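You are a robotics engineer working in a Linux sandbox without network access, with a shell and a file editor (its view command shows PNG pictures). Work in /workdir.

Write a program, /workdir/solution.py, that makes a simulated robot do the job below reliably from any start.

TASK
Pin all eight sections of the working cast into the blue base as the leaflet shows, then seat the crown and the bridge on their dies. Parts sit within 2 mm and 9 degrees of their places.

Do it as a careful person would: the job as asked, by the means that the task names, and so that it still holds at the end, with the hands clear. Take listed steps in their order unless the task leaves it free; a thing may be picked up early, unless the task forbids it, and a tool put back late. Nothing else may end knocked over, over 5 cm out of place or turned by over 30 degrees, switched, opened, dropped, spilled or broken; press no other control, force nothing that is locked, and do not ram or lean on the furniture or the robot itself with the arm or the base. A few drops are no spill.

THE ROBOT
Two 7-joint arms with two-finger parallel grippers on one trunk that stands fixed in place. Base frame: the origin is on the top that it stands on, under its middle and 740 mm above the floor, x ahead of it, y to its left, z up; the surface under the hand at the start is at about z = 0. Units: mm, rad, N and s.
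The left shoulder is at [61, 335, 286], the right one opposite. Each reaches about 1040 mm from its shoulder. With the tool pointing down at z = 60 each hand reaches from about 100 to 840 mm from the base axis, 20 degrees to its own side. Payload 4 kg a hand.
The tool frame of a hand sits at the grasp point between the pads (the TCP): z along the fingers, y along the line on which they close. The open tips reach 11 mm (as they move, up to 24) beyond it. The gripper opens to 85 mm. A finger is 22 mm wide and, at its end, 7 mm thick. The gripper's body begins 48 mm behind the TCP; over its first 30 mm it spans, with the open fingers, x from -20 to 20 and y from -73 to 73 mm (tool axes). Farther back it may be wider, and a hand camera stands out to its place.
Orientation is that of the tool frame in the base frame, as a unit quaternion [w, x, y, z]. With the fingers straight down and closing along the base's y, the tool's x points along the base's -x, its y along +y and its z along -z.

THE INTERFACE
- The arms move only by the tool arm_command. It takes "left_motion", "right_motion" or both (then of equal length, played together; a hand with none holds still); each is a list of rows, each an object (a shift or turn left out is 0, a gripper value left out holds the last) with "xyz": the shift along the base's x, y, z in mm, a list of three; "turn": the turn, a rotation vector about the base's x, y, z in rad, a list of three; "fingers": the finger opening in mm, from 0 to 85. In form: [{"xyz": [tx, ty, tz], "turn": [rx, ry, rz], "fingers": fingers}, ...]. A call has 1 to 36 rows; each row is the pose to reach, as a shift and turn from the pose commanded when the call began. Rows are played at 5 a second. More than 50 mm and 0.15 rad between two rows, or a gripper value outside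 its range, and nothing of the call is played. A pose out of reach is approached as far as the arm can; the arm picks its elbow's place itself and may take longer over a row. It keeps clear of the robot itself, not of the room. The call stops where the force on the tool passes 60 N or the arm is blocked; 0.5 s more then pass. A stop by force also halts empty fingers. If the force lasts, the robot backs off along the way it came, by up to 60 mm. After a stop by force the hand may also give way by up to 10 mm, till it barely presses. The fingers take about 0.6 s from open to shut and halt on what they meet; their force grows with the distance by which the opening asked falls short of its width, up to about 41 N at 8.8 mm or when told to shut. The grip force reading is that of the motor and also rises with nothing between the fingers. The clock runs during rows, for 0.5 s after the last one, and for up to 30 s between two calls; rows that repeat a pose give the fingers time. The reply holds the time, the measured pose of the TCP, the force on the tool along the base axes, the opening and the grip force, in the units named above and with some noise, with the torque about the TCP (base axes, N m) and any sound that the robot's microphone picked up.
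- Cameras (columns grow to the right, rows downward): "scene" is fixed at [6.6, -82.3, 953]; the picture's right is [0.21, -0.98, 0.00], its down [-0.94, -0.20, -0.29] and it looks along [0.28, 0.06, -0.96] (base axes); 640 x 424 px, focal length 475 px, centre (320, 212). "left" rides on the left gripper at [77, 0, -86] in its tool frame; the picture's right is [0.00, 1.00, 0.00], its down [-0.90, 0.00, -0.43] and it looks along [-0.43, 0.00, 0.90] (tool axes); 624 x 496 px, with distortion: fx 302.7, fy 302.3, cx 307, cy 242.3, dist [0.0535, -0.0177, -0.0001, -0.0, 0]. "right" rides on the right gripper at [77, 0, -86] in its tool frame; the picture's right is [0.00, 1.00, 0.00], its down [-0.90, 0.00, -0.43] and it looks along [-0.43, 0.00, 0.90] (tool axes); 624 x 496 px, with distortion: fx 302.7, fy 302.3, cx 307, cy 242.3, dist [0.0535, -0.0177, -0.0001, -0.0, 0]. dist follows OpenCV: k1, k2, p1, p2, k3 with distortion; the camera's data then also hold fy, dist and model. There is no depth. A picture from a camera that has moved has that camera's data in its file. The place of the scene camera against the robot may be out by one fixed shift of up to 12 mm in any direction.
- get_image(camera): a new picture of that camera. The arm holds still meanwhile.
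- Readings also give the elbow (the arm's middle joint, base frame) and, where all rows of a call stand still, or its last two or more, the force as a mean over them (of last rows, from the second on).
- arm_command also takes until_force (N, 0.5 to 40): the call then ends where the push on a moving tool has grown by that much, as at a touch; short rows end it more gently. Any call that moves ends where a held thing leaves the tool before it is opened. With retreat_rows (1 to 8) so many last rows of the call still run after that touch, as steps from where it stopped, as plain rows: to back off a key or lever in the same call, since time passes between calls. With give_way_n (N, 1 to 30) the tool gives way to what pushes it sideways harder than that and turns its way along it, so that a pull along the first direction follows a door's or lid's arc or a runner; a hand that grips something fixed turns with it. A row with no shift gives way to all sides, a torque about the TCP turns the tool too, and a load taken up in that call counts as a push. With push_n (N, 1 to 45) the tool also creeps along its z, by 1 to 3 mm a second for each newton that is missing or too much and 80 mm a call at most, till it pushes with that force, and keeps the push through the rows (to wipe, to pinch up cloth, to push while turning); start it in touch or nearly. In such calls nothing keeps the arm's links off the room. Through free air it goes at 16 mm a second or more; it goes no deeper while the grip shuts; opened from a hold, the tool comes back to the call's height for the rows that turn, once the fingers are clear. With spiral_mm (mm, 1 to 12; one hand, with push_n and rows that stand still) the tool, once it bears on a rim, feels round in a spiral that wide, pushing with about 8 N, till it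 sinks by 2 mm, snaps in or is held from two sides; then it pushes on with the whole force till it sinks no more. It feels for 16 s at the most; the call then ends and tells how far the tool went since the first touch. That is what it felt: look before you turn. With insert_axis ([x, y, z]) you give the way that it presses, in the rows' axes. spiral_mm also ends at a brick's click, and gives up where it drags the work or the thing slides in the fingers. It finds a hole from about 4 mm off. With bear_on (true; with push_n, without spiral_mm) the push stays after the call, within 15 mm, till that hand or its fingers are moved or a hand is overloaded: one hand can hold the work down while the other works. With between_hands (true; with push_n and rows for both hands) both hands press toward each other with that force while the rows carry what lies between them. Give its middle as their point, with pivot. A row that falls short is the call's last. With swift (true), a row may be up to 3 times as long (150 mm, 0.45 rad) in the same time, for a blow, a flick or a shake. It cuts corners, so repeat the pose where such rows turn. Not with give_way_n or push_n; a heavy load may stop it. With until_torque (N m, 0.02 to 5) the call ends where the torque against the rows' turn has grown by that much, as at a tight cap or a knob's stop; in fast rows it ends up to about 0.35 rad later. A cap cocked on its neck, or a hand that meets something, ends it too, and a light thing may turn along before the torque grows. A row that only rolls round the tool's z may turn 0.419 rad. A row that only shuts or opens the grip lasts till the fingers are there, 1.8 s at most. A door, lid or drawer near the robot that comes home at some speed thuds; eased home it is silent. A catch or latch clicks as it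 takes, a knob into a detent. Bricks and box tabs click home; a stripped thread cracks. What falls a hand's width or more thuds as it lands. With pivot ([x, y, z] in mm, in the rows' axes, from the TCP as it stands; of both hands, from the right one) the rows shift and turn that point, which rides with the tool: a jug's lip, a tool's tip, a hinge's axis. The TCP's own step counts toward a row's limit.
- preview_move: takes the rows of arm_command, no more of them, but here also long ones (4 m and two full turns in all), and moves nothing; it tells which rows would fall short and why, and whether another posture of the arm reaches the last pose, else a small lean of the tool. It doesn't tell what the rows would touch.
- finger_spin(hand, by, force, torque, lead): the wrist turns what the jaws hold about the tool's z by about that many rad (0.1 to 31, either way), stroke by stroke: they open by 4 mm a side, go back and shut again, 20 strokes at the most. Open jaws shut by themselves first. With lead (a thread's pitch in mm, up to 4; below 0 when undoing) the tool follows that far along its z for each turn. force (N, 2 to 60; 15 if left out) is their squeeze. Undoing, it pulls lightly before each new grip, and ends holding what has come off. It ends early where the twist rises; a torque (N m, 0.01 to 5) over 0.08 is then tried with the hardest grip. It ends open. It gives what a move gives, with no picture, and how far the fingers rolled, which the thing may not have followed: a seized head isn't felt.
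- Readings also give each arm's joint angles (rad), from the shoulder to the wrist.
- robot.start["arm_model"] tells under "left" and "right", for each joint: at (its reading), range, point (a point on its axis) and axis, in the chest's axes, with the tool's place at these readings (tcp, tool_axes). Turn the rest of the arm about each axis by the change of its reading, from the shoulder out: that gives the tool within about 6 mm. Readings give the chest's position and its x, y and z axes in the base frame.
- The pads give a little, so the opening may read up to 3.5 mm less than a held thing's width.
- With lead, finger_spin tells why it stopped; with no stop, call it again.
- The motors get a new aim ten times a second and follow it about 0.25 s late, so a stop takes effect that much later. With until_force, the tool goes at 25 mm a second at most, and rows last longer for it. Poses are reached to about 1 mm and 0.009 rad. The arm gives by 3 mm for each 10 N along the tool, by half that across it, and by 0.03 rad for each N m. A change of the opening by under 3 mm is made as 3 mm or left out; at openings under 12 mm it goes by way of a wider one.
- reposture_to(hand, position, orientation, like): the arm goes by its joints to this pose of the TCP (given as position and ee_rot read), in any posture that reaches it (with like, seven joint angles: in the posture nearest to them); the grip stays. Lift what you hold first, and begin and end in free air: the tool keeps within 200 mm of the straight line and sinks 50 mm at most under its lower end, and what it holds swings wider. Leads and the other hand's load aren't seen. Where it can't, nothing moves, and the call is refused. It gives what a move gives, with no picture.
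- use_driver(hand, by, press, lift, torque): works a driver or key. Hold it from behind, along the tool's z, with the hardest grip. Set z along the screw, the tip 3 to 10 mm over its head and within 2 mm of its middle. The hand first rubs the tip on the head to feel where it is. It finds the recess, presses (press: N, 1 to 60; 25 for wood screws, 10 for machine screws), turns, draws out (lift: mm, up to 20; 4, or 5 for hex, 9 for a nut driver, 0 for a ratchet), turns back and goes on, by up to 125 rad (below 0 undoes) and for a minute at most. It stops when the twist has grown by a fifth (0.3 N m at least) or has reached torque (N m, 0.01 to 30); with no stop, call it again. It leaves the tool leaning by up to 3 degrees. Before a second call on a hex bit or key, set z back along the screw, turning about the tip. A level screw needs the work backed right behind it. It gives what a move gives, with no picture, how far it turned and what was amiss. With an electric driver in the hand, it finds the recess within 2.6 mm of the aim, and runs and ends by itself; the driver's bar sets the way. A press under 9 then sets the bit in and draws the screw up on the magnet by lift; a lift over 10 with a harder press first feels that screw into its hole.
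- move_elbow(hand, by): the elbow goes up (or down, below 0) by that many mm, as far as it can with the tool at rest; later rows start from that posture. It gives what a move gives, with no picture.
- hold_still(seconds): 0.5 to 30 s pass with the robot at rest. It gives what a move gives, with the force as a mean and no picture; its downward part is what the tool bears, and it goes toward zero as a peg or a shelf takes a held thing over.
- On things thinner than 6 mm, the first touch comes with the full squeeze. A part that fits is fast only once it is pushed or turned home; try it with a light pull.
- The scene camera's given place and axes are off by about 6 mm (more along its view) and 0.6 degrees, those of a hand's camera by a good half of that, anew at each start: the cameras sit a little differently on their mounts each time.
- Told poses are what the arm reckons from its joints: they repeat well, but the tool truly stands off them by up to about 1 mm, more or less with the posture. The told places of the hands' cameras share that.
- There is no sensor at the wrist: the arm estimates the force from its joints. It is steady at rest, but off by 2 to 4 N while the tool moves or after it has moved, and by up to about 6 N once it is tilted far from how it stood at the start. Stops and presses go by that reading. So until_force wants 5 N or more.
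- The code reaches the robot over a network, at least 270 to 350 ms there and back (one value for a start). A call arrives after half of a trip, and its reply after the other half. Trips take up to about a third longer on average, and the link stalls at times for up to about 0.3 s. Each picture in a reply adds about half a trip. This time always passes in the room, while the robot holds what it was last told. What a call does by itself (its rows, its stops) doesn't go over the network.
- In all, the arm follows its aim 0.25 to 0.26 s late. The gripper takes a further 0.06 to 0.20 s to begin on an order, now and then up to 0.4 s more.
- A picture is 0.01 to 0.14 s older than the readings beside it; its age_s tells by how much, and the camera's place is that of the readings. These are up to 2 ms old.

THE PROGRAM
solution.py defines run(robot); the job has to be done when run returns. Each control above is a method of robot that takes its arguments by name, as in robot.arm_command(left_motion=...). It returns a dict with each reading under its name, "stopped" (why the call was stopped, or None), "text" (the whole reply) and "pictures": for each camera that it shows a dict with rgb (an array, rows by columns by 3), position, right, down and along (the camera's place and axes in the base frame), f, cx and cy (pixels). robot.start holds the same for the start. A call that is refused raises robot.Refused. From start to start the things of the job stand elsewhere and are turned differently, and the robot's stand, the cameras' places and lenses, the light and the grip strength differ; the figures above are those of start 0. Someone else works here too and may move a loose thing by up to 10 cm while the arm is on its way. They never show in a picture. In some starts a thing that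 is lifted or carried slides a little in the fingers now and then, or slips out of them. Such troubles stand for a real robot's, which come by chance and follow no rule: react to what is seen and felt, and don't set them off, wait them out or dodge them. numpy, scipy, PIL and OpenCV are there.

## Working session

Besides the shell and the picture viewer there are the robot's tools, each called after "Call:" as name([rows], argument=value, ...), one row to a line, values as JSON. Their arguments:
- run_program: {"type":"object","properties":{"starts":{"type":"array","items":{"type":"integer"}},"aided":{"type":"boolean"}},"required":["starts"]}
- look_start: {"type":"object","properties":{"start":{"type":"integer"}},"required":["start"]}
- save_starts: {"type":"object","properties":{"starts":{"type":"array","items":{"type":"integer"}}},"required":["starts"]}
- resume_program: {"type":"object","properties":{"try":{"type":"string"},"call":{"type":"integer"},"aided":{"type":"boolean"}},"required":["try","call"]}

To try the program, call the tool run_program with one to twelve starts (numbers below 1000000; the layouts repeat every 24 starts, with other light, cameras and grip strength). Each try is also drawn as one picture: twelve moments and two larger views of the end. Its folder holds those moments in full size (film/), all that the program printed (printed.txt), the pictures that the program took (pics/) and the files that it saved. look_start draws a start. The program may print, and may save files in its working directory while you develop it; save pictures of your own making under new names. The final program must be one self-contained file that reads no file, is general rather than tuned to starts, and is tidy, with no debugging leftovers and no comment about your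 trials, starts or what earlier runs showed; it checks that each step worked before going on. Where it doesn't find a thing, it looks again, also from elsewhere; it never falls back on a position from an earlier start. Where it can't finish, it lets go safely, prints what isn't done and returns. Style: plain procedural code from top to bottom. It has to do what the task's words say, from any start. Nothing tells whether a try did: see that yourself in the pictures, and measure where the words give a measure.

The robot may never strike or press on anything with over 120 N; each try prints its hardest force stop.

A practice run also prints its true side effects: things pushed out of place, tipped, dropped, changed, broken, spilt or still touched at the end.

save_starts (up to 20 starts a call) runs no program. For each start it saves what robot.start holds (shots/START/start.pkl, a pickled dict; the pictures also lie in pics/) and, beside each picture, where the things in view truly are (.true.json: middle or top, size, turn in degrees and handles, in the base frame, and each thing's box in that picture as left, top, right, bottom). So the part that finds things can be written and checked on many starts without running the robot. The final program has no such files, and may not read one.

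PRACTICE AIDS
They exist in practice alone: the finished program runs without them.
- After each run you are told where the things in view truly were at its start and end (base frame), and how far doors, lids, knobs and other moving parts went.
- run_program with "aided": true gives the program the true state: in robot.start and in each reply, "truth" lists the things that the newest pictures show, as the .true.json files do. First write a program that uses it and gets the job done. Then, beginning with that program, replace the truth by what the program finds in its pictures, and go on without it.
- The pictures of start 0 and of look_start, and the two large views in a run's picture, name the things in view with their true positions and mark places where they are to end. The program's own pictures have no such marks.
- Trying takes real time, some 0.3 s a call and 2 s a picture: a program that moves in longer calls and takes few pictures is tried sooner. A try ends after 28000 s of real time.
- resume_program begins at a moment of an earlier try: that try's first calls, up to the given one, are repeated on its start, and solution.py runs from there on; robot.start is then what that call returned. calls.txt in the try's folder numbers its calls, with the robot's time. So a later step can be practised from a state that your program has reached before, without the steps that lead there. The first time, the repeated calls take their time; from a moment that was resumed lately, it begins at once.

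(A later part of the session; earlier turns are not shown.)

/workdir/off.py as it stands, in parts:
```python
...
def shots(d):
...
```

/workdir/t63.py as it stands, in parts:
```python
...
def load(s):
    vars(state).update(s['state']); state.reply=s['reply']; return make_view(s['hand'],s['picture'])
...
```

```bash
cd /workdir && cat src/b_things.py && ls runs | tail -15 && ls runs/033_start95 && cat lg.py
```

```text
# ---------------------------------------------------------------- the things
# The base's frame lies on its top, midway between the red and the green dot, with the
# front teeth toward -y. A holder's frame lies on the table under its middle. A part's
# frame lies level with the underside of the blocks, midway between its pins, with x along
# the arch and the cheek side toward -y. Teeth count from the front, those at -x below zero.

BASE_TOP = 62.0
HOLDER_TOP = 18.0
HOLDERS = 'left holder', 'right holder'
LEAFLET_LEAN = 0.49
BASE_RIM = np.array([(39.85, 37.65), (45.95, 9.05), (31.1, -31.65), (10.15, -46.55),
                     (-10.15, -46.55), (-31.1, -31.65), (-45.95, 9.05), (-39.85, 37.65)], np.float32)
DOTS = np.array([(-19.08, 0, 0), (18.98, 0, 0), (14.32, -13.84, 0)])

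# For each tooth: x and y of its middle, the length of arch that it takes up, half its length
# and thickness, its height, the shares of length and thickness left at its top, and its lean.
TEETH = np.array([(5.05, -35.71, 9.52, 4.59, 2.00, 25.9, 0.96, 0.43, -1.2),
                  (13.00, -32.07, 8.32, 3.61, 2.44, 24.2, 0.96, 0.36, -1.1),
                  (19.27, -26.42, 8.99, 4.15, 3.69, 25.2, 0.34, 0.10, -1.1),
                  (24.14, -19.33, 8.23, 3.73, 4.78, 22.8, 0.61, 0.77, 0.2),
                  (27.47, -11.73, 8.26, 3.68, 4.73, 22.7, 0.74, 0.77, 0.2),
                  (29.95, -2.01, 11.73, 5.48, 5.85, 22.0, 0.84, 0.80, 0.1),
                  (31.04, 9.69, 11.76, 5.50, 5.95, 22.0, 0.81, 0.75, 0.3),
                  (31.68, 21.43, 11.74, 5.41, 6.04, 22.0, 0.83, 0.71, 0.3)])
# Half widths and heights of a block's cross-section, and half the width of a saw cut.
BLOCKS = {'teeth': ((7.3, 0), (7.3, 9.35), (6.13, 14.1), (4.1, 16.4)),
          'bare': ((7.3, 0), (7.3, 9.35), (6.13, 13.0), (4.1, 14.9)),
          'die': ((7.3, 0), (7.3, 9.1), (5.8, 10.3), (4.35, 12.0))}
SAW_CUT = 0.37
CAP_RIM = 15.15
SWIVELS = np.radians(sorted(range(-10, 11), key=abs))
PIN = np.array([(side * x, y, z) for side in (1, -1) for x, y, z in (
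    (1.5, -2.2, 0), (1.0, 2.2, 0), (1.0, -1.4, -9.5), (0.65, 1.4, -9.5), (0.5, -0.8, -11), (0.35, 0.8, -11))])


def arch_curve():
    """The line through the teeth's middles, and how far along it each tooth of one half stands."""
    middles = np.vstack([TEETH[::-1, :2] * (-1, 1), TEETH[:, :2]])
    run = np.r_[0, np.cumsum(np.linalg.norm(np.diff(middles, axis=0), axis=1))]
    run -= run[-1] / 2
    return CubicSpline(run, middles, bc_type='natural'), run[len(TEETH):]


ARCH, TOOTH_RUN = arch_curve()


def on_arch(run):
    return level(*ARCH(run), 0, np.arctan2(*ARCH(run, 1)[::-1]))


def at_tooth(tooth):
    return on_arch(np.sign(tooth) * TOOTH_RUN[abs(tooth) - 1])


def tooth_bodies(tooth, ground_down):
    """A whole tooth, or the stump of a die, in the base's frame."""
    a, b, top, top_a, top_b, lean = TEETH[abs(tooth) - 1, 3:]
    if ground_down:
        rings = [[(0.63 * a, 0.68 * b, 12.0, 0), (0.82 * a, 0.84 * b, 15.85, 0)],
                 [(0.82 * a - 0.8, 0.84 * b - 0.9, 15.85, 0), (0.53 * a, 0.56 * b, 20.3, 0),
                  (0.44 * a, 0.49 * b, 20.8, 0)]]
    else:
        rings = [[(0.81 * a, 0.88 * b, CAP_RIM, 0), (a, b, 7.65 + 0.49 * top, 0),
                  (a * (0.72 + 0.28 * top_a), b * (0.72 + 0.28 * top_b), 2.85 + 0.81 * top, 0.6 * lean),
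                  (a * top_a, b * top_b, top, lean)]]
    return [moved(at_tooth(tooth), loft(*stack, power=3.7)) for stack in rings]


def pinch(points, aside=0.0, depth=np.inf, half=11.0):
    """Where pads that close along y meet a part's skin: the middle, the width, and the lesser area of contact."""
    across = points[(np.abs(points[:, 0] - aside) < half) & (points[:, 2] < depth), 1]
    if len(across) < 20:
        return 0, 0, 0
    low, high = across.min(), across.max()
    return (low + high) / 2, high - low, 0.64 * min((across < low + 0.6).sum(), (across > high - 0.6).sum())


def make_part(name, kind, teeth, pins, holder, slot):
    """One part: its shape, its slot in a holder and its seat in the base.

    pins names the teeth that have a pin under them or, for a cap, a die. reach tells how far
    above its seat a part first meets the base or its dies; middle is the frame in which pads lie flat on it.
    """
    ends = np.r_[0, np.cumsum(TEETH[:, 2])]
    cuts = [np.sign(tooth) * ends[abs(tooth) - back] for tooth in teeth for back in (0, 1)]
    runs = np.linspace(min(cuts) + SAW_CUT, max(cuts) - SAW_CUT, 2 * (1 + int(np.ptp(cuts) / 9)) + 1)
    bodies = []
    if kind != 'cap':
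        profile = [(0, side * y, z) for side in (1, -1) for y, z in BLOCKS[kind]]
        bodies += [np.vstack([moved(on_arch(run), profile) for run in runs[n:n + 3]])
                   for n in range(0, len(runs) - 1, 2)]
    if kind != 'bare':
        bodies += [body for tooth in teeth for body in tooth_bodies(tooth, kind == 'die')]
    seat = between(at_tooth(pins[0]), at_tooth(pins[-1]), 0.5)
    bodies = [moved(inverse(seat), body) for body in bodies]
    points = skin(bodies, 0.8)
    waist = inverse(seat) @ on_arch(runs.mean()) @ shift(z=18.4 if kind == 'cap' else 4.7)
    frames = [waist @ turn(z=yaw) for yaw in SWIVELS]
    rods = [] if kind == 'cap' else [moved(inverse(seat) @ at_tooth(pin), PIN) for pin in pins]
    return SimpleNamespace(
        name=name, kind=kind, teeth=teeth, holder=holder, seat=shift(z=1.0 * (kind == 'cap')) @ seat,
        reach=4.6 if kind == 'cap' else 11.0,
        slot=shift(slot[0], slot[1] - 0.15, HOLDER_TOP - 5 * (kind == 'cap')),
        middle=min(frames, key=lambda frame: round(pinch(moved(inverse(frame), points))[1], 1)),
        bodies=bodies, pins=rods, skin=points, whole=skin(bodies + rods, 0.8), centre=shift(*points.mean(0)), on_teeth=pins)


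# In the order of the leaflet's steps: large sections, small sections, restorations.
PARTS = [
    make_part('two-molar section', 'teeth', (7, 8), (7, 8), 'right holder', (30, 24)),
    make_part('single molar section', 'teeth', (-7,), (-7,), 'left holder', (52, -24)),
    make_part('three-tooth section', 'teeth', (-5, -4, -3), (-5, -3), 'right holder', (52, -24)),
    make_part('incisor section', 'teeth', (-2, -1, 1, 2, 3), (-2, 3), 'left holder', (0, -24)),
    make_part('blue die', 'die', (4,), (4,), 'left holder', (-30, 24)),
    make_part('toothless section', 'bare', (5,), (5,), 'right holder', (0, -24)),
    make_part('green die', 'die', (6,), (6,), 'left holder', (-52, -24)),
    make_part('red die', 'die', (-6,), (-6,), 'right holder', (-30, 24)),
    make_part('crown', 'cap', (-6,), (-6,), 'left holder', (30, 24)),
    make_part('bridge', 'cap', (4, 5, 6), (4, 6), 'right holder', (-52, -24)),
]
# The darkest points of the pin holes, as they show from above.
HOLES = {tooth: moved(at_tooth(tooth), (0, -0.15, -0.66)) for part in PARTS for tooth in part.on_teeth}


def holder_body():
    arc = np.radians(np.arange(0, 91, 22.5))
    rings = []
    for inset, z in (2.6, 0), (0, 2.6), (0, HOLDER_TOP - 0.65), (0.65, HOLDER_TOP - 0.02):
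        corner = (64.85, 35.9) + (6 - inset) * np.c_[np.cos(arc), np.sin(arc)]
        for signs in (1, 1), (-1, 1), (1, -1), (-1, -1):
            rings.append(np.c_[corner * signs, np.full(len(arc), z)])
    return np.vstack(rings)


HOLDER = holder_body()
SLAB = np.vstack([np.c_[BASE_RIM * size, np.full(8, z)] for size, z in ((0.985, -0.02), (1, -0.7), (1, -16.2))])
STAND = [loft((radius, radius, top, -3.4), (radius, radius, bottom, -3.4), count=32)
         for radius, top, bottom in ((56.3, -16.2, -22), (28, -22, -50), (55, -50, -BASE_TOP))]
PEG = loft((3, 3, 5, 0), (1.8, 1.8, 19, 0))
SKIN = {cap.holder: skin([HOLDER] + [moved(cap.slot @ shift(z=1) @ inverse(cap.seat) @ at_tooth(tooth), PEG) for tooth in cap.on_teeth], 1.8)
        for cap in PARTS[-2:]}
SKIN['base'] = skin([SLAB] + STAND, 1.8)
LEAFLET_FOOT = (lattice(210, 30) + (0, 30)) @ [(1, 0, 0), (0, np.sin(LEAFLET_LEAN), np.cos(LEAFLET_LEAN))]
# A fence, in the base's frame, that keeps the hands from whatever stands at the back of the table.
FENCE = np.insert(lattice(600, 60, 10), 1, 240, axis=1)


# state.place holds the poses of the base, the holders and the leaflet. state.where tells for each
# part whether it is on the base or on its holder; it is None for a part that is held or lies loose.

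def parts_on(name):
    return [part for part in PARTS if state.where[part.name] == name]


def neighbours(part):
    """The seated parts right beside a part's seat."""
    return [other for other in parts_on('base') if np.abs(np.subtract.outer(other.teeth, part.teeth)).min() == 1]


def fitting(part, name):
    return part.seat if name == 'base' else part.slot


def home(part, name):
    """The pose of a part that sits in the base or in its holder."""
    return state.place[name] @ fitting(part, name)


def centre_of(part, pose):
    return (pose @ part.centre)[:3, 3]


def bodies_of(name):
    """The base or a holder with the parts on it, in its own frame."""
    parts = [moved(fitting(part, name), body) for part in parts_on(name) for body in part.bodies]
    return [SLAB if name == 'base' else HOLDER] + parts


def all_bodies(but=None):
    """All that stands on the work place, but for the base or one holder."""
    bodies = [moved(state.place[name], body) for name in SKIN if name != but for body in bodies_of(name)]
    return bodies + [moved(state.place['base'], body) for body in STAND]


def supports():
    """The bodies on which a loose part can lie, lowest first."""
    return ([moved(state.place[name], HOLDER) for name in HOLDERS]
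            + [moved(state.place['base'], body) for body in (STAND[0], SLAB)])


def ground(points):
    """The height of the table, or of what stands on it, under each point."""
    heights = np.zeros(len(points))
    for body in supports():
        sides = ConvexHull(body[:, :2]).equations
        heights[(points[:, :2] @ sides[:, :2].T + sides[:, 2]).max(1) < 0] = body[:, 2].max()
    return heights
032_start86
032_start87
032_start88
033_start100
033_start89
033_start90
033_start91
033_start92
033_start93
033_start94
033_start95
033_start96
033_start97
033_start98
033_start99
calls.txt
film
film.png
log.txt
pics
printed.txt
shots.pkl
solution.py
import sys,re,glob
d,a=sys.argv[1],sys.argv[2]
L=open(glob.glob('/workdir/runs/'+d+'/log.txt')[0]).read().split('\n')
i=next(n for n,l in enumerate(L) if '===== '+a in l); j=next((n for n,l in enumerate(L) if n>i and '=====' in l),len(L))
pat=sys.argv[3] if len(sys.argv)>3 else r'^(?!.*(preview ok|    mv|    pic| base \[))'
for l in L[i:j]:
    if re.search(pat,l): print(l[:int(sys.argv[4]) if len(sys.argv)>4 else 140])
```

```bash
cd /workdir && python lg.py 033_start95 'blue die' '^(?!.*(preview ok|    pic| base \[))' 170 | head -70; tail -30 runs/033_start95/printed.txt | cut -c1-220; cat exp/slip.py
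```

```text
1286.5 ===== blue die
1286.5 plan 1.8 left [ 0.  0. -1.] [ 8.36  0.09 25.95] 14.7 0.0
1286.5 preview left hand would fall short: row 9, 10, 11, 12, 13, 14 (row 9: the arm would meet the robot's body; short by 1.0 mm and 0.279 rad; another posture of the ar
1292.2     mv l [ 218.6 -165.   380.2] [-0.3  0.1  0.2] F [1.5, -0.9, -0.3] gap 69.9 0.1  
1301.7     mv l [  73.  -100.8  380.1] [-0.1 -0.2  0.1] F [1.6, -0.2, -1.1] gap 69.9 0.2  
1301.7 plan 1.8 left [ 0.  0. -1.] [ 8.36  0.09 25.95] 14.7 0.0
1301.7 preview left hand would fall short: row 11, 12, 13, 14, 15, 16 (row 11: joint 6, 7 at its end (1 is at the shoulder); short by 9.0 mm and 1.065 rad; another postur
1312.3     mv l [  73.  -100.7  380.2] [-0.1 -0.1  0.2] F [1.8, -0.2, -0.5] gap 69.9 0.1  
1315.0     mv l [  73.4 -100.2  143.7] [ 0.3  0.4 -0.3] F [0.3, -1.2, -0.3] gap 69.9 0.0  
1315.0 locate left holder [-0.5  -1.14  0.  ] 0.57 0.84 0.84
1317.6     mv l [  73.4 -100.4  144. ] [0.2 0.1 0.1] F [0.2, -1.1, -0.5] gap 22.9 0.0  
1318.9     mv l [  71.4 -101.3  138.6] [-0.3 -0.1 -0.3] F [0.7, -0.6, -0.5] gap 22.9 0.0  
1322.2     mv l [  71.5 -100.5   79.9] [-0.2  0.7 -0. ] F [1.4, -0.4, -0.4] gap 22.9 0.1  
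1322.2 locate left holder [-0.21 -0.04  0.  ] 0.01 0.84 0.84
1324.3     mv l [  71.6 -100.8   75. ] [0.1 0.3 0.1] F [0.6, -0.6, -0.3] gap 22.9 0.0  
1326.5     mv l [  71.3 -100.6   43.3] [-0.2  0.5 -0.6] F [1.7, -0.3, -0.5] gap 22.9 0.1  
1327.8     mv l [  71.3 -100.8   43.7] [-0.2  0.3 -0.2] F [1.8, -0.4, -0.4] gap 16.8 0.0  
1329.1     mv l [  71.5 -101.9   43.7] [ 0.  -0.8 -0.2] F [1.6, 0.0, -0.1] gap 13.7 16.9  ['heard: crash']
1330.8     mv l [  71.3 -101.2   60. ] [-0.2 -0.1  0.1] F [2.1, -0.9, -0.9] gap 13.7 17.1  
1334.5     mv l [ 261.7 -202.7  132.1] [-0.1 -0.1  0.4] F [1.9, -0.7, -0.8] gap 13.7 16.9  
1336.3     mv l [ 299.6 -158.5  132.1] [-0.2  0.5  0.3] F [1.7, 0.1, -1.7] gap 13.7 17.3  
1336.3 held [ 2.16 -0.01 -2.98] [ -0.01 -18.03   0.02] 0.44 0.4
1339.0     mv l [ 267.6 -145.6  131.5] [ 0.1  0.3 -0.4] F [1.4, -1.1, -1.1] gap 13.7 17.8  
1347.0     mv l [ 268.2 -146.1   90.2] [ 0.7 -0.2 -0.2] F [2.1, -1.3, 0.8] gap 13.7 16.8  
1348.2     mv l [ 267.9 -146.1   95.5] [ 0.4 -0.2  0.1] F [1.6, -0.6, -0.5] gap 13.2 17.3  
1350.7     mv l [ 267.7 -145.7   90.4] [0.2 0.2 0. ] F [1.3, -0.5, -0.4] gap 13.2 17.3  
1350.7 felt [-5.2 -5. ]
1352.4     mv l [ 300.2 -158.4  132.3] [0.5 0.4 0.4] F [1.0, -0.7, -1.5] gap 13.2 17.4  
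1352.4 held [-0.27  0.02 -0.34] [-0.   -2.89  0.04] 0.5 0.33
1354.4     mv l [ 251.4 -205.5  115.3] [-0.3 -0.3 -0.1] F [2.1, -1.1, -0.2] gap 13.2 17.1  
1356.3     mv l [ 252.4 -205.9  112.1] [-0.2 -0.8 -0.3] F [2.6, -1.4, -0.4] gap 13.2 17.0  
1359.5     mv l [ 253.1 -205.    99.9] [ 0.5  0.1 16.5] F [1.6, -1.4, -1.1] gap 10.7 0.0 stopped in row 13 (left hand): the held thing left the tool; the commanded pose i
1359.5 LEFT blue die [0.45 0.  ] 14.5 [ 0.43 -0.04 14.52]
1361.0     mv l [ 252.6 -205.3  129.8] [-0.  -0.2  0.4] F [1.1, -0.8, -1.0] gap 10.7 0.0  
1362.2     mv l [ 252.6 -205.4  129.5] [ 0.4 -0.2  0.1] F [1.0, -0.7, -0.9] gap 10.7 0.0  
1363.8     mv l [ 252.6 -205.4  129.5] [ 0.3 -0.1  0.1] F [1.1, -0.7, -0.8] gap 8.0 0.1  
1365.5     mv l [ 252.6 -205.4  129.4] [ 0.3 -0.1 -0. ] F [1.1, -0.7, -0.8] gap 4.8 0.1  
1366.7     mv l [ 252.5 -205.4  129.4] [ 0.2 -0.1 -0. ] F [1.1, -0.8, -0.9] gap 0.0 29.1  
1367.8     mv l [ 252.5 -205.4  129.4] [ 0.2 -0.1 -0. ] F [1.1, -0.8, -0.9] gap 0.0 29.2  
1367.8 LOST [ 253.36 -205.19    0.  ]
1372.5     mv l [ 250.9 -206.1  252.2] [0.2 0.2 0.3] F [1.8, -0.5, -0.9] gap 0.0 29.2  
1374.2     mv l [ 250.9 -206.2  251.4] [ 0.1  0.  -0.6] F [1.8, -0.6, -1.1] gap 85.3 0.0  
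1375.6     mv l [ 250.9 -206.2  251.5] [ 0.2  0.1 -0.4] F [1.7, -0.6, -1.0] gap 85.3 0.0  
1381.5     mv l [ 250.7 -206.6  251.9] [-0.  -0.3  0. ] F [1.1, -0.7, -1.2] gap 85.3 0.0  
1382.6     mv l [ 250.7 -206.6  251.9] [-0.  -0.3  0. ] F [1.1, -0.6, -1.2] gap 85.3 0.1  
1384.0     mv l [ 250.7 -206.6  251.9] [-0.  -0.3  0. ] F [1.2, -0.7, -1.2] gap 85.3 0.1  
1390.0     mv l [ 250.8 -206.2  251.7] [ 0.1  0.1 -0.2] F [0.8, -0.3, -0.4] gap 85.3 0.1  
1391.3     mv l [ 250.8 -206.1  251.5] [ 0.1  0.2 -0.4] F [0.8, -0.2, -0.4] gap 85.3 0.1  
1391.3 spot [ 62.73 -97.31  22.98] 0.34
1391.3 spot [ 269.73 -196.31   66.97] 0.15
1391.3 preview left hand would fall short: row 8, 9, 10 (row 8: joint 6, 7 at its end (1 is at the shoulder); short by 3.0 mm and 1.047 rad; another posture of the arm re
1395.4     mv l [ 234.  -159.5  380.3] [-0.3  0.4  0.3] F [1.3, -0.8, -1.2] gap 85.3 0.0  
1410.3     mv l [ 62.4 -97.4 379.8] [-0.3 -0.1 -0.2] F [1.8, -1.1, -0.5] gap 85.3 0.1  
1413.2     mv l [ 62.8 -96.7 135.7] [ 0.1  0.6 -0.3] F [1.8, 0.0, 0.0] gap 85.3 0.0  
1414.5     mv l [ 62.9 -97.  113.9] [ 0.2  0.3 -0.1] F [2.1, -1.5, -0.6] gap 85.3 0.0  
1420.4     mv l [ 62.8 -97.7 135.4] [ 0.1 -0.4 -0.6] F [2.0, -0.1, 0.3] gap 85.3 0.0  
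1421.5     mv l [ 62.8 -97.7 135.5] [ 0.1 -0.4 -0.5] F [2.1, -0.1, 0.4] gap 85.3 0.0  
1422.8     mv l [ 62.3 -97.2 114. ] [-0.4  0.1  0. ] F [2.1, 0.0, -0.8] gap 85.3 0.0  
1428.9     mv l [ 63.2 -97.5 199.8] [ 0.5 -0.2 -0.2] F [1.5, -0.8, -0.4] gap 85.3 0.1  
1430.8     mv l [ 62.7 -97.  136.2] [-0.   0.3  0.2] F [2.4, -0.3, -0.6] gap 85.3 0.1  
1432.1     mv l [ 62.8 -97.7 114.4] [ 0.1 -0.4  0.4] F [2.4, -0.5, -0.5] gap 85.3 0.1  
1432.1 LOOSE 0.3 False
1432.1 sitting blue die 3 [0.27 0.15 0.11 0.1  0.11]
1432.1 preview left hand would fall short: row 7, 8, 9, 10, 11, 12 (row 7: joint 6, 7 at its end (1 is at the shoulder); short by 8.0 mm and 1.92 rad; another posture of 
1441.2     mv l [ 62.6 -97.  380.4] [-0.1  0.4  0.4] F [1.2, -1.3, -1.2] gap 85.3 0.1  
1455.9     mv l [ 252.3 -153.3  379.8] [-0.2 -0.2 -0.2] F [1.2, -1.2, -1.2] gap 85.3 0.1  
1459.0     mv l [ 269.6 -196.5  140.4] [-0.1 -0.2 -0.6] F [1.9, -0.6, -0.3] gap 85.3 0.0  
1460.3     mv l [ 269.6 -196.2  141.6] [-0.1  0.1  0.6] F [2.0, -0.8, -0.9] gap 85.3 0.1  
1466.3     mv l [ 270.2 -196.5  141.1] [ 0.5 -0.2  0.1] F [1.5, -0.5, -1.0] gap 85.3 0.1  
1467.4     mv l [ 269.9 -196.5  141. ] [ 0.2 -0.2  0. ] F [1.4, -0.6, -0.8] gap 85.3 0.1  
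CRASH py", line 1799, in run
    fit_all([part for part in PARTS if part.kind != 'cap'])
    ~~~~~~~^^^^^^^^^^^^^^^^^^^^^^^^^^^^^^^^^^^^^^^^^^^^^^^^
  File "solution.py", line 1781, in fit_all
    fit_in(part)
    ~~~~~~^^^^^^
  File "solution.py", line 1847, in fit_in
    if part.kind != 'cap': raise RuntimeError('gave up')
                           ^^^^^^^^^^^^^^^^^^^^^^^^^^^^^
RuntimeError: gave up


_fit_in = fit_in; HOOK = SimpleNamespace(part=None, done=set(), rng=None, rows=0, failed=set())
def fit_in(part):
    if HOOK.rng is None: HOOK.rng = np.random.default_rng(int(abs(state.robot.start['left_position'][0] * 10 + state.robot.start['right_position'][1] * 1000)) + SEED)
    HOOK.part = part if part.name not in HOOK.done and HOOK.rng.random() < SHARE.get(part.name, SHARE[part.kind]) else None
    HOOK.done.add(part.name)
    if part.name in HOOK.failed: return False
    if not _fit_in(part):
        HOOK.failed.add(part.name); trace('GAVE UP')
        if part.kind != 'cap': raise RuntimeError('gave up')
        return False
    return True
_send = send
def send(hand, poses, gap=None, **options):
    import sys
    if HOOK.part and state.loaded and gap is None and not options and len(poses) > 5 and sys._getframe(2).f_code.co_name == 'carry':
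        k = HOOK.rng.integers(0, len(poses) - 3)
        poses = poses[:k + 3]; wide = state.asked[hand] + 12
        rows = [as_row(state.aim[hand], pose, wide if n >= k else None) for n, pose in enumerate(poses)]
        state.reply = state.robot.arm_command(**{hand + '_motion': rows}); state.aim[hand] = poses[-1]
        trace('HOOK', tool(hand)[:3, 3].round())
        HOOK.part = None
        _send(hand, [state.aim[hand]], state.asked[hand])
        return 'slipped'
    return _send(hand, poses, gap, **options)
SEED, SHARE = 3, {'crown': 0.8, 'cap': 0.1, 'die': 0.25, 'bare': 0.3, 'teeth': 0.4}
```

```bash
cd /workdir && grep -l "crash" runs/*/log.txt | head -30; grep -h "heard" runs/*/log.txt | sed 's/.*heard/heard/' | sort | uniq -c | sort -rn | head; cat crop.py; cat src/z_dev.py; python lg.py 033_start95 'blue die' 'pic' 170 | head -8
```

```text
runs/018_start0/log.txt
runs/033_start95/log.txt
     15 heard: thud']
      2 heard: crash']
      1 heard: thud, thud, thud, thud']
"""crop.py RUN start,pic,x,y,z ... : three views ending at pic, cut round a point"""
from t63 import *
dev.trace=lambda *a:None; rows=[]
for a in sys.argv[2:]:
    n,pic,x,y,z=map(int,a.split(',')); S=pickle.load(open(f'runs/{sys.argv[1]}_start{n}/shots.pkl','rb')); t=[]
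    for s in S[pic-2:pic+1]:
        v=load(s); c=project(v,np.array([[x,y,z]],float))[0]
        im=cv2.resize(cv2.getRectSubPix(s['picture']['rgb'],(190,110),tuple(map(float,c))),None,fx=2,fy=2,interpolation=cv2.INTER_CUBIC)
        cv2.putText(im,f'{n} #{pic}',(4,14),0,.5,(255,0,0),1); t.append(im)
    rows.append(np.hstack(t))
Image.fromarray(np.vstack(rows)).save('v/a.png')

import pickle, traceback, time
np.set_printoptions(precision=2, suppress=True, linewidth=200)
LOG = []; SHOTS = []
def trace(*a):
    LOG.append('%6.1f ' % state.reply['clock'] + ' '.join(str(x) for x in a))
def trace_move(hand, goal):
    r = state.reply; t = tool(hand); why = r['stopped'] or ''
    why = 'TOUCH' if 'as much as was asked' in why else why[:110]
    heard = [l for l in r['text'].split('\n') if 'heard' in l]
    trace('    mv', hand[0], t[:3, 3].round(1), (t - goal)[:3, 3].round(1), 'F', r[hand + '_force'], 'gap', r[hand + '_finger_gap'], r[hand + '_grasp_force'], why, heard or '')
_look = look
def look(hand):
    import sys
    r = state.robot.get_image(camera=hand); v = make_view(hand, r['pictures'][hand])
    SHOTS.append(dict(hand=hand, picture=r['pictures'][hand], reply={k: x for k, x in state.reply.items() if k not in ('pictures', 'truth')}, truth=r.get('truth'), by=sys._getframe(1).f_code.co_name,
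                      part=getattr(sys._getframe(1).f_locals.get('part'), 'name', None), held=sys._getframe(1).f_locals.get('held'),
                      state=pickle.loads(pickle.dumps({k: x for k, x in vars(state).items() if k not in ('robot', 'reply', 'obstacles')}))))
    trace('    pic', len(SHOTS) - 1)
    return v
_run = run
def run(robot):
    t = time.process_time()
    try:
        _run(robot)
    except Exception:
        LOG.append(traceback.format_exc()); print('CRASH', traceback.format_exc()[-400:])
    finally:
        trace('cpu', round(time.process_time() - t))
        open('log.txt', 'w').write('\n'.join(LOG) + '\n')
        pickle.dump(SHOTS, open('shots.pkl', 'wb'))
1315.0     pic 97
1322.2     pic 98
1336.3     pic 99
1354.4     pic 100
1375.6     pic 101
1384.0     pic 102
1391.3     pic 103
1414.5     pic 104
```

```bash
cd /workdir && python lg.py 033_start95 'incisor' '^(?!.*(preview ok|    pic| base \[))' 150 | tail -50; tail -12 runs/033_start95/calls.txt | cut -c1-200
```

```text
1148.3     mv r [ 140.4 -160.7  147. ] [0.4 0.  0.4] F [-1.2, -2.4, 0.5] gap 85.3 0.0  
1153.0     mv r [  75.6 -132.9  244. ] [-0.1 -0.1 -0.1] F [-2.2, -2.7, 1.4] gap 85.3 0.0  
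1154.3     mv r [  75.7 -132.9  244. ] [ 0.  -0.1 -0.1] F [-2.4, -2.7, 1.4] gap 85.3 0.1  
1160.3     mv r [  76.1 -133.   244.1] [ 0.4 -0.2  0. ] F [0.9, -0.1, 0.9] gap 85.3 0.1  
1161.3     mv r [  76.1 -132.9  244.2] [ 0.4 -0.1  0.1] F [0.9, -0.1, 1.0] gap 85.3 0.1  
1162.7     mv r [  76.1 -132.9  244.2] [ 0.4 -0.1  0.1] F [0.9, -0.1, 1.0] gap 85.3 0.1  
1168.8     mv r [  75.9 -132.7  243.7] [ 0.2  0.1 -0.4] F [0.4, -3.2, 0.3] gap 85.3 0.0  
1169.8     mv r [  76.  -132.7  243.7] [ 0.3  0.1 -0.4] F [0.5, -3.2, 0.2] gap 85.3 0.1  
1171.1     mv r [  76.  -132.7  243.7] [ 0.3  0.1 -0.4] F [0.5, -3.1, 0.4] gap 85.3 0.1  
1171.1 spot [  64.67 -158.75   23.05] 0.74
1171.1 spot [  40.67 -140.75   23.05] 0.4
1171.1 preview right hand would fall short: row 7, 8, 9, 10 (row 7: joint 1, 4, 7 at its end (1 is at the shoulder); short by 1.0 mm and 1.588 rad; an
1175.8     mv r [  77.8 -111.5  380.4] [ 0.3 -0.8  0.4] F [0.6, -1.9, 0.8] gap 85.3 0.0  
1190.2     mv r [  66.2 -110.5  380. ] [ 0.2 -0.4  0. ] F [-0.4, -2.0, 0.8] gap 85.3 0.1  
1193.3     mv r [  64.4 -158.8  159.6] [-0.3 -0.  -0.4] F [0.1, -2.3, 0.9] gap 85.3 0.1  
1194.6     mv r [  64.4 -158.8  159.6] [-0.3 -0.  -0.4] F [0.0, -2.3, 0.8] gap 85.3 0.0  
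1200.0     mv r [  65.2 -158.5  159.8] [ 0.5  0.3 -0.2] F [0.1, -0.3, 2.2] gap 85.3 0.1  
1201.4     mv r [  65.2 -158.5  159.8] [ 0.5  0.3 -0.2] F [-0.1, -0.3, 2.3] gap 85.3 0.2  
1206.8     mv r [  64.5 -159.   160.4] [-0.2 -0.2  0.4] F [-0.3, -2.4, 1.5] gap 85.3 0.0  
1208.1     mv r [  64.5 -158.9  160.4] [-0.2 -0.1  0.4] F [-0.3, -2.4, 1.5] gap 85.3 0.0  
1208.1 LOOSE 0.33 (array([  57.6, -154.4,   28.6]), 2, -37)
1208.1 sitting incisor section 3 [0.32 0.37 0.35 0.28 0.24]
1208.1 plan 3.56 left [ 0.  0. -1.] [ 0.38 -4.41 26.73] 19.2 0.0
1221.6     mv r [  65.4 -110.1  380.6] [-0.5 -0.   0.6] F [-1.6, -1.5, 1.1] gap 85.3 0.1  
1234.7     mv r [ 279.9 -660.2  379.8] [-0.1 -0.2 -0.2] F [0.2, -1.1, 1.3] gap 85.3 0.0  
1242.1     mv l [  57.6 -153.6  380.1] [-0.5  0.   0.1] F [2.1, -1.3, -0.2] gap 85.3 0.1  
1245.2     mv l [  58.3 -153.4  144.6] [ 0.2  0.2 -0.1] F [1.3, -0.5, -0.1] gap 85.3 0.1  
1246.9     mv l [  58.2 -153.4  144.4] [ 0.   0.2 -0.2] F [1.3, -0.5, -0.3] gap 69.9 0.0  
1246.9 refit [ 0.22 -1.08 -0.11] 0.58
1249.6     mv l [  58.2 -153.5  144.4] [ 0.   0.1 -0.2] F [1.3, -0.4, -0.2] gap 27.3 0.1  
1250.9     mv l [  58.  -155.1  139.6] [-0.2 -0.3 -0. ] F [1.7, 0.0, 0.5] gap 27.3 0.1  
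1254.2     mv l [  58.3 -154.    80.3] [ 0.1  0.8 -0.2] F [2.2, -1.1, 0.1] gap 27.3 0.1  
1254.2 refit [ 0.45 -0.13  0.2 ] 0.64
1256.1     mv l [  58.2 -155.    75.5] [-0.1  0.4 -0.2] F [2.0, -1.4, 0.4] gap 27.3 0.0  
1258.4     mv l [  58.2 -156.6   44.9] [ 0.4 -0.5  0.2] F [1.4, -1.1, 0.2] gap 27.3 0.0  
1259.9     mv l [  58.2 -156.3   44.6] [ 0.4 -0.2 -0.1] F [1.3, -1.0, 0.2] gap 21.2 0.0  
1261.4     mv l [  58.1 -156.4   44.7] [ 0.3 -0.3 -0. ] F [1.3, -1.2, 0.3] gap 18.5 17.0  
1263.9     mv l [  58.4 -155.7   85.9] [ 0.2 -0.1  0.2] F [0.5, -0.8, -1.6] gap 18.5 17.5  
1266.8     mv l [ 229.8 -200.8  132.8] [ 0.1 -0.1  0.1] F [0.7, -1.9, -1.5] gap 18.5 20.7  
1268.7     mv l [ 284.2 -198.7  132.5] [-0.1 -0.3 -0.2] F [2.3, -1.9, -0.6] gap 18.5 20.9  
1268.7 held [0.02 0.36 0.  ] [0.   0.22 0.42] 0.37 0.47
1271.3     mv l [ 230.  -200.5  119. ] [-0.3  0.3  0.3] F [1.5, -1.2, -0.3] gap 18.5 21.2  
1273.2     mv l [ 230.  -201.6  115.5] [-0.2 -0.3 -0.2] F [0.8, -0.8, 0.2] gap 18.5 20.6  
1279.9     mv l [ 229.8 -201.7   89.1] [-0.4 -0.4  2.4] F [-0.9, 0.6, 4.6] gap 18.5 21.1  
1279.9 LEFT incisor section [0.45 0.  ] 0.4 [-0.22 -0.54  0.44]
1282.0     mv l [ 230.3 -201.5   88.8] [ 0.1 -0.2  2.1] F [1.8, -1.3, -0.1] gap 20.4 0.0  
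1283.3     mv l [ 230.3 -201.5   88.9] [ 0.1 -0.2  2.2] F [1.8, -1.4, 0.0] gap 24.4 0.0  
1285.0     mv l [ 230.9 -201.3  127.4] [0.6 0.1 0.7] F [1.9, -0.6, -0.6] gap 24.4 0.0  
1286.5     mv l [ 230.4 -201.5  127.2] [-0.1 -0.2  0.3] F [1.8, -0.7, -0.1] gap 69.9 0.1  
1286.5 sitting incisor section 1 [0.7  0.38 0.19 0.17 0.17]
750 1747.3 s arm_command
751 1747.6 s get_image
752 1748.2 s preview_move
753 1753.2 s arm_command
754 1754.3 s arm_command
755 1755.6 s arm_command
756 1756.0 s get_image
757 1756.5 s preview_move
758 1761.6 s arm_command
759 1762.7 s arm_command
760 1764.0 s arm_command
761 1764.5 s get_image
```

```bash
cd /workdir && cat > t70.py <<'E'
import pickle,numpy as np
from PIL import Image
S=pickle.load(open('runs/033_start95/shots.pkl','rb'))
for n in (60,96,97,98,99,100):
    s=S[n]; print(n,s['by'])
    for t in s['truth'] or []:
        if 'blue' in t['name'] or 'holder' in t['name'] or 'tray' in t['name'] or 'green' in t['name']: print('   ',{k:v for k,v in t.items() if k not in('box',)})
Image.fromarray(np.hstack([S[n]['picture']['rgb'] for n in (97,98,99)])).save('v/a.png')
E
python t70.py | cut -c1-260; grep -n "crash" runs/018_start0/log.txt | cut -c1-200; grep -B8 -A3 "crash" runs/018_start0/log.txt | cut -c1-160
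```

```text
60 grasp
    {'name': 'green-tipped die', 'centre': [18.0, -121.0, 23.0], 'size': [12.0, 15.0, 32.0], 'yaw': -37.0, 'tilt': 0, 'foot_top_z': [7.0, 39.0]}
    {'name': 'blue-tipped die', 'centre': [64.0, -96.0, 23.0], 'size': [9.0, 15.0, 32.0], 'yaw': -37.0, 'tilt': 0, 'foot_top_z': [7.0, 39.0]}
    {'name': 'die holder', 'centre': [74.0, -133.0, 17.0], 'size': [142.0, 84.0, 33.0], 'yaw': -37.0, 'tilt': 0, 'foot_top_z': [0.0, 33.0]}
    {'name': 'die holder', 'centre': [404.0, -347.0, 17.0], 'size': [142.0, 84.0, 33.0], 'yaw': -52.0, 'tilt': 0, 'foot_top_z': [0.0, 33.0]}
96 check_seat
    {'name': 'green-tipped die', 'centre': [18.0, -121.0, 23.0], 'size': [12.0, 15.0, 32.0], 'yaw': -37.0, 'tilt': 0, 'foot_top_z': [7.0, 39.0]}
    {'name': 'blue-tipped die', 'centre': [64.0, -96.0, 23.0], 'size': [9.0, 15.0, 32.0], 'yaw': -37.0, 'tilt': 0, 'foot_top_z': [7.0, 39.0]}
    {'name': 'die holder', 'centre': [74.0, -133.0, 17.0], 'size': [142.0, 84.0, 33.0], 'yaw': -37.0, 'tilt': 0, 'foot_top_z': [0.0, 33.0]}
    {'name': 'die holder', 'centre': [404.0, -347.0, 17.0], 'size': [142.0, 84.0, 33.0], 'yaw': -52.0, 'tilt': 0, 'foot_top_z': [0.0, 33.0]}
97 sight
    {'name': 'green-tipped die', 'centre': [18.0, -121.0, 23.0], 'size': [12.0, 15.0, 32.0], 'yaw': -37.0, 'tilt': 0, 'foot_top_z': [7.0, 39.0]}
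    {'name': 'blue-tipped die', 'centre': [64.0, -96.0, 23.0], 'size': [9.0, 15.0, 32.0], 'yaw': -37.0, 'tilt': 0, 'foot_top_z': [7.0, 39.0]}
    {'name': 'die holder', 'centre': [74.0, -133.0, 17.0], 'size': [142.0, 84.0, 33.0], 'yaw': -37.0, 'tilt': 0, 'foot_top_z': [0.0, 33.0]}
    {'name': 'die holder', 'centre': [404.0, -347.0, 17.0], 'size': [142.0, 84.0, 33.0], 'yaw': -52.0, 'tilt': 0, 'foot_top_z': [0.0, 33.0]}
98 sight
    {'name': 'green-tipped die', 'centre': [18.0, -121.0, 23.0], 'size': [12.0, 15.0, 32.0], 'yaw': -37.0, 'tilt': 0, 'foot_top_z': [7.0, 39.0]}
    {'name': 'blue-tipped die', 'centre': [64.0, -96.0, 23.0], 'size': [9.0, 15.0, 32.0], 'yaw': -37.0, 'tilt': 0, 'foot_top_z': [7.0, 39.0]}
    {'name': 'die holder', 'centre': [74.0, -133.0, 17.0], 'size': [142.0, 84.0, 33.0], 'yaw': -37.0, 'tilt': 0, 'foot_top_z': [0.0, 33.0]}
    {'name': 'die holder', 'centre': [404.0, -347.0, 17.0], 'size': [142.0, 84.0, 33.0], 'yaw': -52.0, 'tilt': 0, 'foot_top_z': [0.0, 33.0]}
99 show_held
    {'name': 'green-tipped die', 'centre': [18.0, -121.0, 23.0], 'size': [12.0, 15.0, 32.0], 'yaw': -37.0, 'tilt': 0, 'foot_top_z': [7.0, 39.0]}
    {'name': 'blue-tipped die', 'centre': [-2263.0, 9475.0, -60735.0], 'size': [9.0, 15.0, 32.0], 'yaw': -37.0, 'tilt': 1, 'foot_top_z': [-60751.0, -60719.0]}
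    {'name': 'die holder', 'centre': [404.0, -347.0, 17.0], 'size': [142.0, 84.0, 33.0], 'yaw': -52.0, 'tilt': 0, 'foot_top_z': [0.0, 33.0]}
    {'name': 'die holder', 'centre': [74.0, -134.0, 17.0], 'size': [142.0, 84.0, 33.0], 'yaw': -37.0, 'tilt': 0, 'foot_top_z': [0.0, 33.0]}
100 insert
    {'name': 'green-tipped die', 'centre': [18.0, -121.0, 23.0], 'size': [12.0, 15.0, 32.0], 'yaw': -37.0, 'tilt': 0, 'foot_top_z': [7.0, 39.0]}
    {'name': 'blue-tipped die', 'centre': [-2263.0, 9475.0, -60735.0], 'size': [9.0, 15.0, 32.0], 'yaw': -37.0, 'tilt': 1, 'foot_top_z': [-60751.0, -60719.0]}
    {'name': 'die holder', 'centre': [74.0, -134.0, 17.0], 'size': [142.0, 84.0, 33.0], 'yaw': -37.0, 'tilt': 0, 'foot_top_z': [0.0, 33.0]}
    {'name': 'die holder', 'centre': [404.0, -347.0, 17.0], 'size': [142.0, 84.0, 33.0], 'yaw': -52.0, 'tilt': 0, 'foot_top_z': [0.0, 33.0]}
116: 215.4     mv l [ 230.9 -118.3  230.9] [-0.4  0.3  0.9] F [1.0, -0.5, -0.6] gap 85.3 0.0  ['heard: crash']
 202.5     mv l [ 262.5 -300.2   44.4] [-0.5  0.1 -0.1] F [0.8, 0.0, 1.7] gap 16.0 19.5  
 202.5     pic 27
 204.5     mv l [ 263.7 -300.4   60.4] [ 0.7 -0.1 -0.1] F [0.3, 0.3, -0.9] gap 16.0 19.8  
 204.5     pic 28
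 210.2     mv l [ 239.7 -120.5  134.7] [-0.5  0.3  0.7] F [1.9, -0.3, 0.3] gap 15.5 19.4  
 211.5     mv l [ 239.1 -112.   133.9] [ 0.  -0.1 -0.1] F [1.5, -0.6, 0.3] gap 15.5 19.4  
 212.8     mv l [ 239.1 -112.1  133.7] [ 0.  -0.2 -0.3] F [1.5, -0.5, 0.4] gap 39.9 0.1  
 212.8 preview ok
 215.4     mv l [ 230.9 -118.3  230.9] [-0.4  0.3  0.9] F [1.0, -0.5, -0.6] gap 85.3 0.0  ['heard: crash']
 215.4     pic 29
 215.4 FELL three-tooth section [ 239. -112.    0.] {'name': 'three-tooth section', 'centre': [8294.0, 8497.0, -60737.0], 'size': [28.0, 16.0, 37.0], 'yaw': -34
 215.4 preview ok
```

View /workdir/v/a.png

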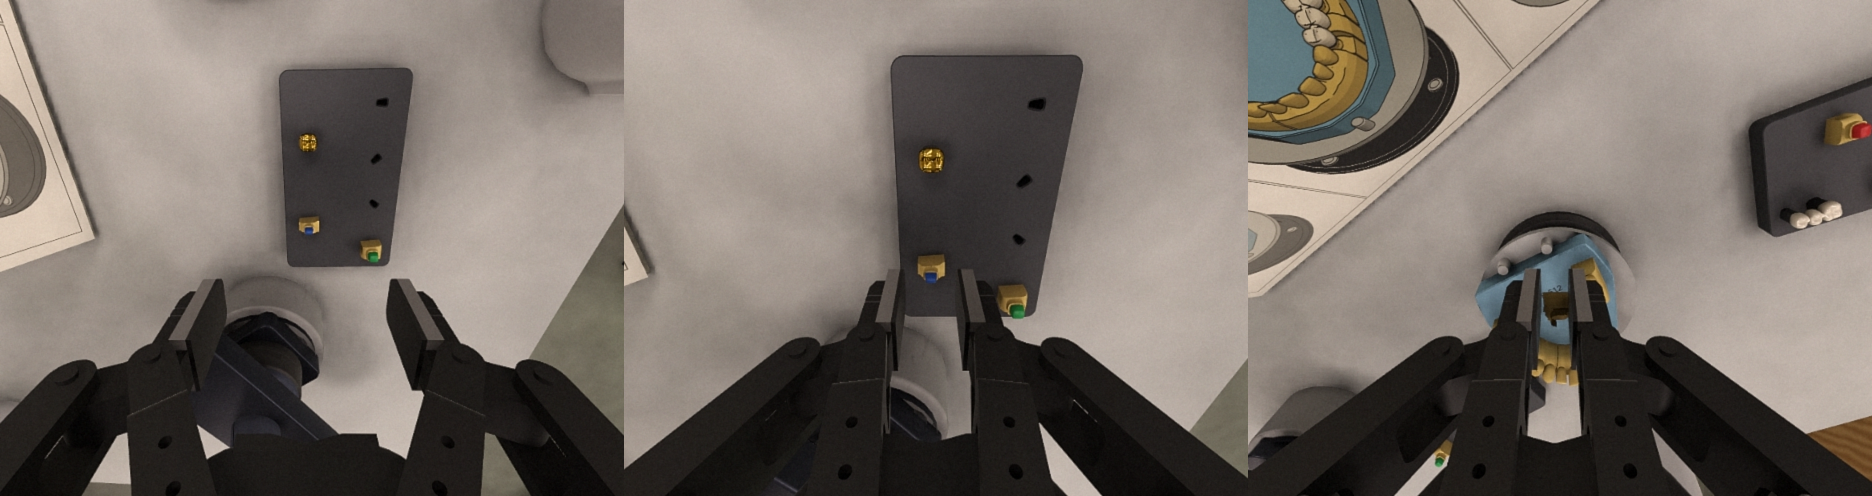

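```bash
cd /workdir && python lg.py 033_start93 'single molar' '^(?!.*(preview ok|    mv|    pic| base \[|locate|sitting))' 230 | tail -22; echo; python lg.py 033_start98 'incisor' '^(?!.*(preview ok|    mv|    pic| base \[|locate|sitting))' 200 | tail -8; echo;  python lg.py 033_start100 'three-tooth' '^(?!.*(preview ok|    pic| base \[|locate|sitting))' 140 | sed -n 12,30p
```

```text
 944.0 RELAY 11.07 [343. 248.   6.] [ 1. -0.  0.] 78 0.0 [ 4.65 12.07  4.78  5.86   inf]
 944.0 plan 4.36 right [ 0.74 -0.   -0.67] [-20.99   0.01  15.51] 14.6 0.0
 984.1 RELAY 11.39 [335. 251.   6.] [ 1. -0.  0.] 78 0.0 [ 4.65 12.07  4.78  5.86   inf]
 984.1 RELAY 12.19 [274. -90.   6.] [ 1. -0.  0.] 78 -0.0 [ 4.65 12.07  4.78  5.86   inf]
 984.1 GAVE UP
Traceback (most recent call last):
  File "solution.py", line 1830, in run
    _run(robot)
    ~~~~^^^^^^^
  File "solution.py", line 1799, in run
    fit_all([part for part in PARTS if part.kind != 'cap'])
    ~~~~~~~^^^^^^^^^^^^^^^^^^^^^^^^^^^^^^^^^^^^^^^^^^^^^^^^
  File "solution.py", line 1781, in fit_all
    fit_in(part)
    ~~~~~~^^^^^^
  File "solution.py", line 1847, in fit_in
    if part.kind != 'cap': raise RuntimeError('gave up')
                           ^^^^^^^^^^^^^^^^^^^^^^^^^^^^^
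RuntimeError: gave up

 984.1 cpu 218


    ~~~~~~^^^^^^
  File "solution.py", line 1847, in fit_in
    if part.kind != 'cap': raise RuntimeError('gave up')
                           ^^^^^^^^^^^^^^^^^^^^^^^^^^^^^
RuntimeError: gave up

1624.7 cpu 266


 541.4 HOOK [ 346. -372.  136.]
 542.6     mv r [ 345.9 -372.1  135.5] [ 0.1  0.1 -0.5] F [0.8, -1.1, -0.6] gap 13.2 0.0  
 544.2     mv r [ 345.9 -372.1  135.5] [0. 0. 0.] F [0.9, -1.0, -0.6] gap 8.4 0.0  
 545.7     mv r [ 345.9 -372.1  135.5] [0. 0. 0.] F [0.9, -1.0, -0.6] gap 4.4 0.1  
 546.9     mv r [ 345.9 -372.1  135.5] [0. 0. 0.] F [0.8, -1.1, -0.6] gap 0.0 20.1  
 547.9     mv r [ 345.9 -372.1  135.5] [0. 0. 0.] F [0.8, -1.1, -0.6] gap 0.0 20.2  
 547.9 LOST [ 347.14 -372.8     0.  ]
 553.4     mv r [ 347.4 -372.9  255.5] [0.4 0.3 0.7] F [0.5, -0.7, -0.1] gap 0.0 19.9  
 555.0     mv r [ 347.2 -372.9  255.3] [0.1 0.2 0.3] F [0.3, -0.6, -0.4] gap 85.3 0.0  
 556.3     mv r [ 347.2 -372.9  255.3] [0.2 0.3 0.5] F [0.3, -0.5, -0.5] gap 85.3 0.0  
 562.2     mv r [ 346.9 -373.2  255.3] [-0.1  0.   0.5] F [0.5, -0.3, -0.5] gap 85.3 0.0  
 563.2     mv r [ 347.2 -373.3  255.4] [ 0.2 -0.1  0.6] F [0.6, -0.3, -0.4] gap 85.3 0.0  
 564.4     mv r [ 347.2 -373.3  255.4] [ 0.2 -0.1  0.6] F [0.6, -0.3, -0.4] gap 85.3 0.1  
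 570.3     mv r [ 346.7 -373.4  254.3] [-0.3 -0.2 -0.5] F [1.7, 0.1, -0.2] gap 85.3 0.0  
 571.3     mv r [ 346.7 -373.6  254.2] [-0.3 -0.4 -0.6] F [1.6, 0.1, -0.2] gap 85.3 0.1  
 572.5     mv r [ 346.5 -373.3  255.4] [-0.5 -0.1  0.6] F [1.5, -0.1, -0.5] gap 85.3 0.0  
 579.7     mv r [ 283.2 -272.2  146. ] [ 0.4  0.  -0.8] F [1.2, 0.8, -1.6] gap 85.3 0.0  
 584.4     mv r [ 218.9 -171.   146.3] [ 0.1  0.2 -0.5] F [1.9, -0.2, -0.2] gap 85.3 0.1  
 585.6     mv r [ 218.9 -171.1  146.3] [ 0.1  0.1 -0.5] F [1.9, -0.2, -0.2] gap 85.3 0.0  
```

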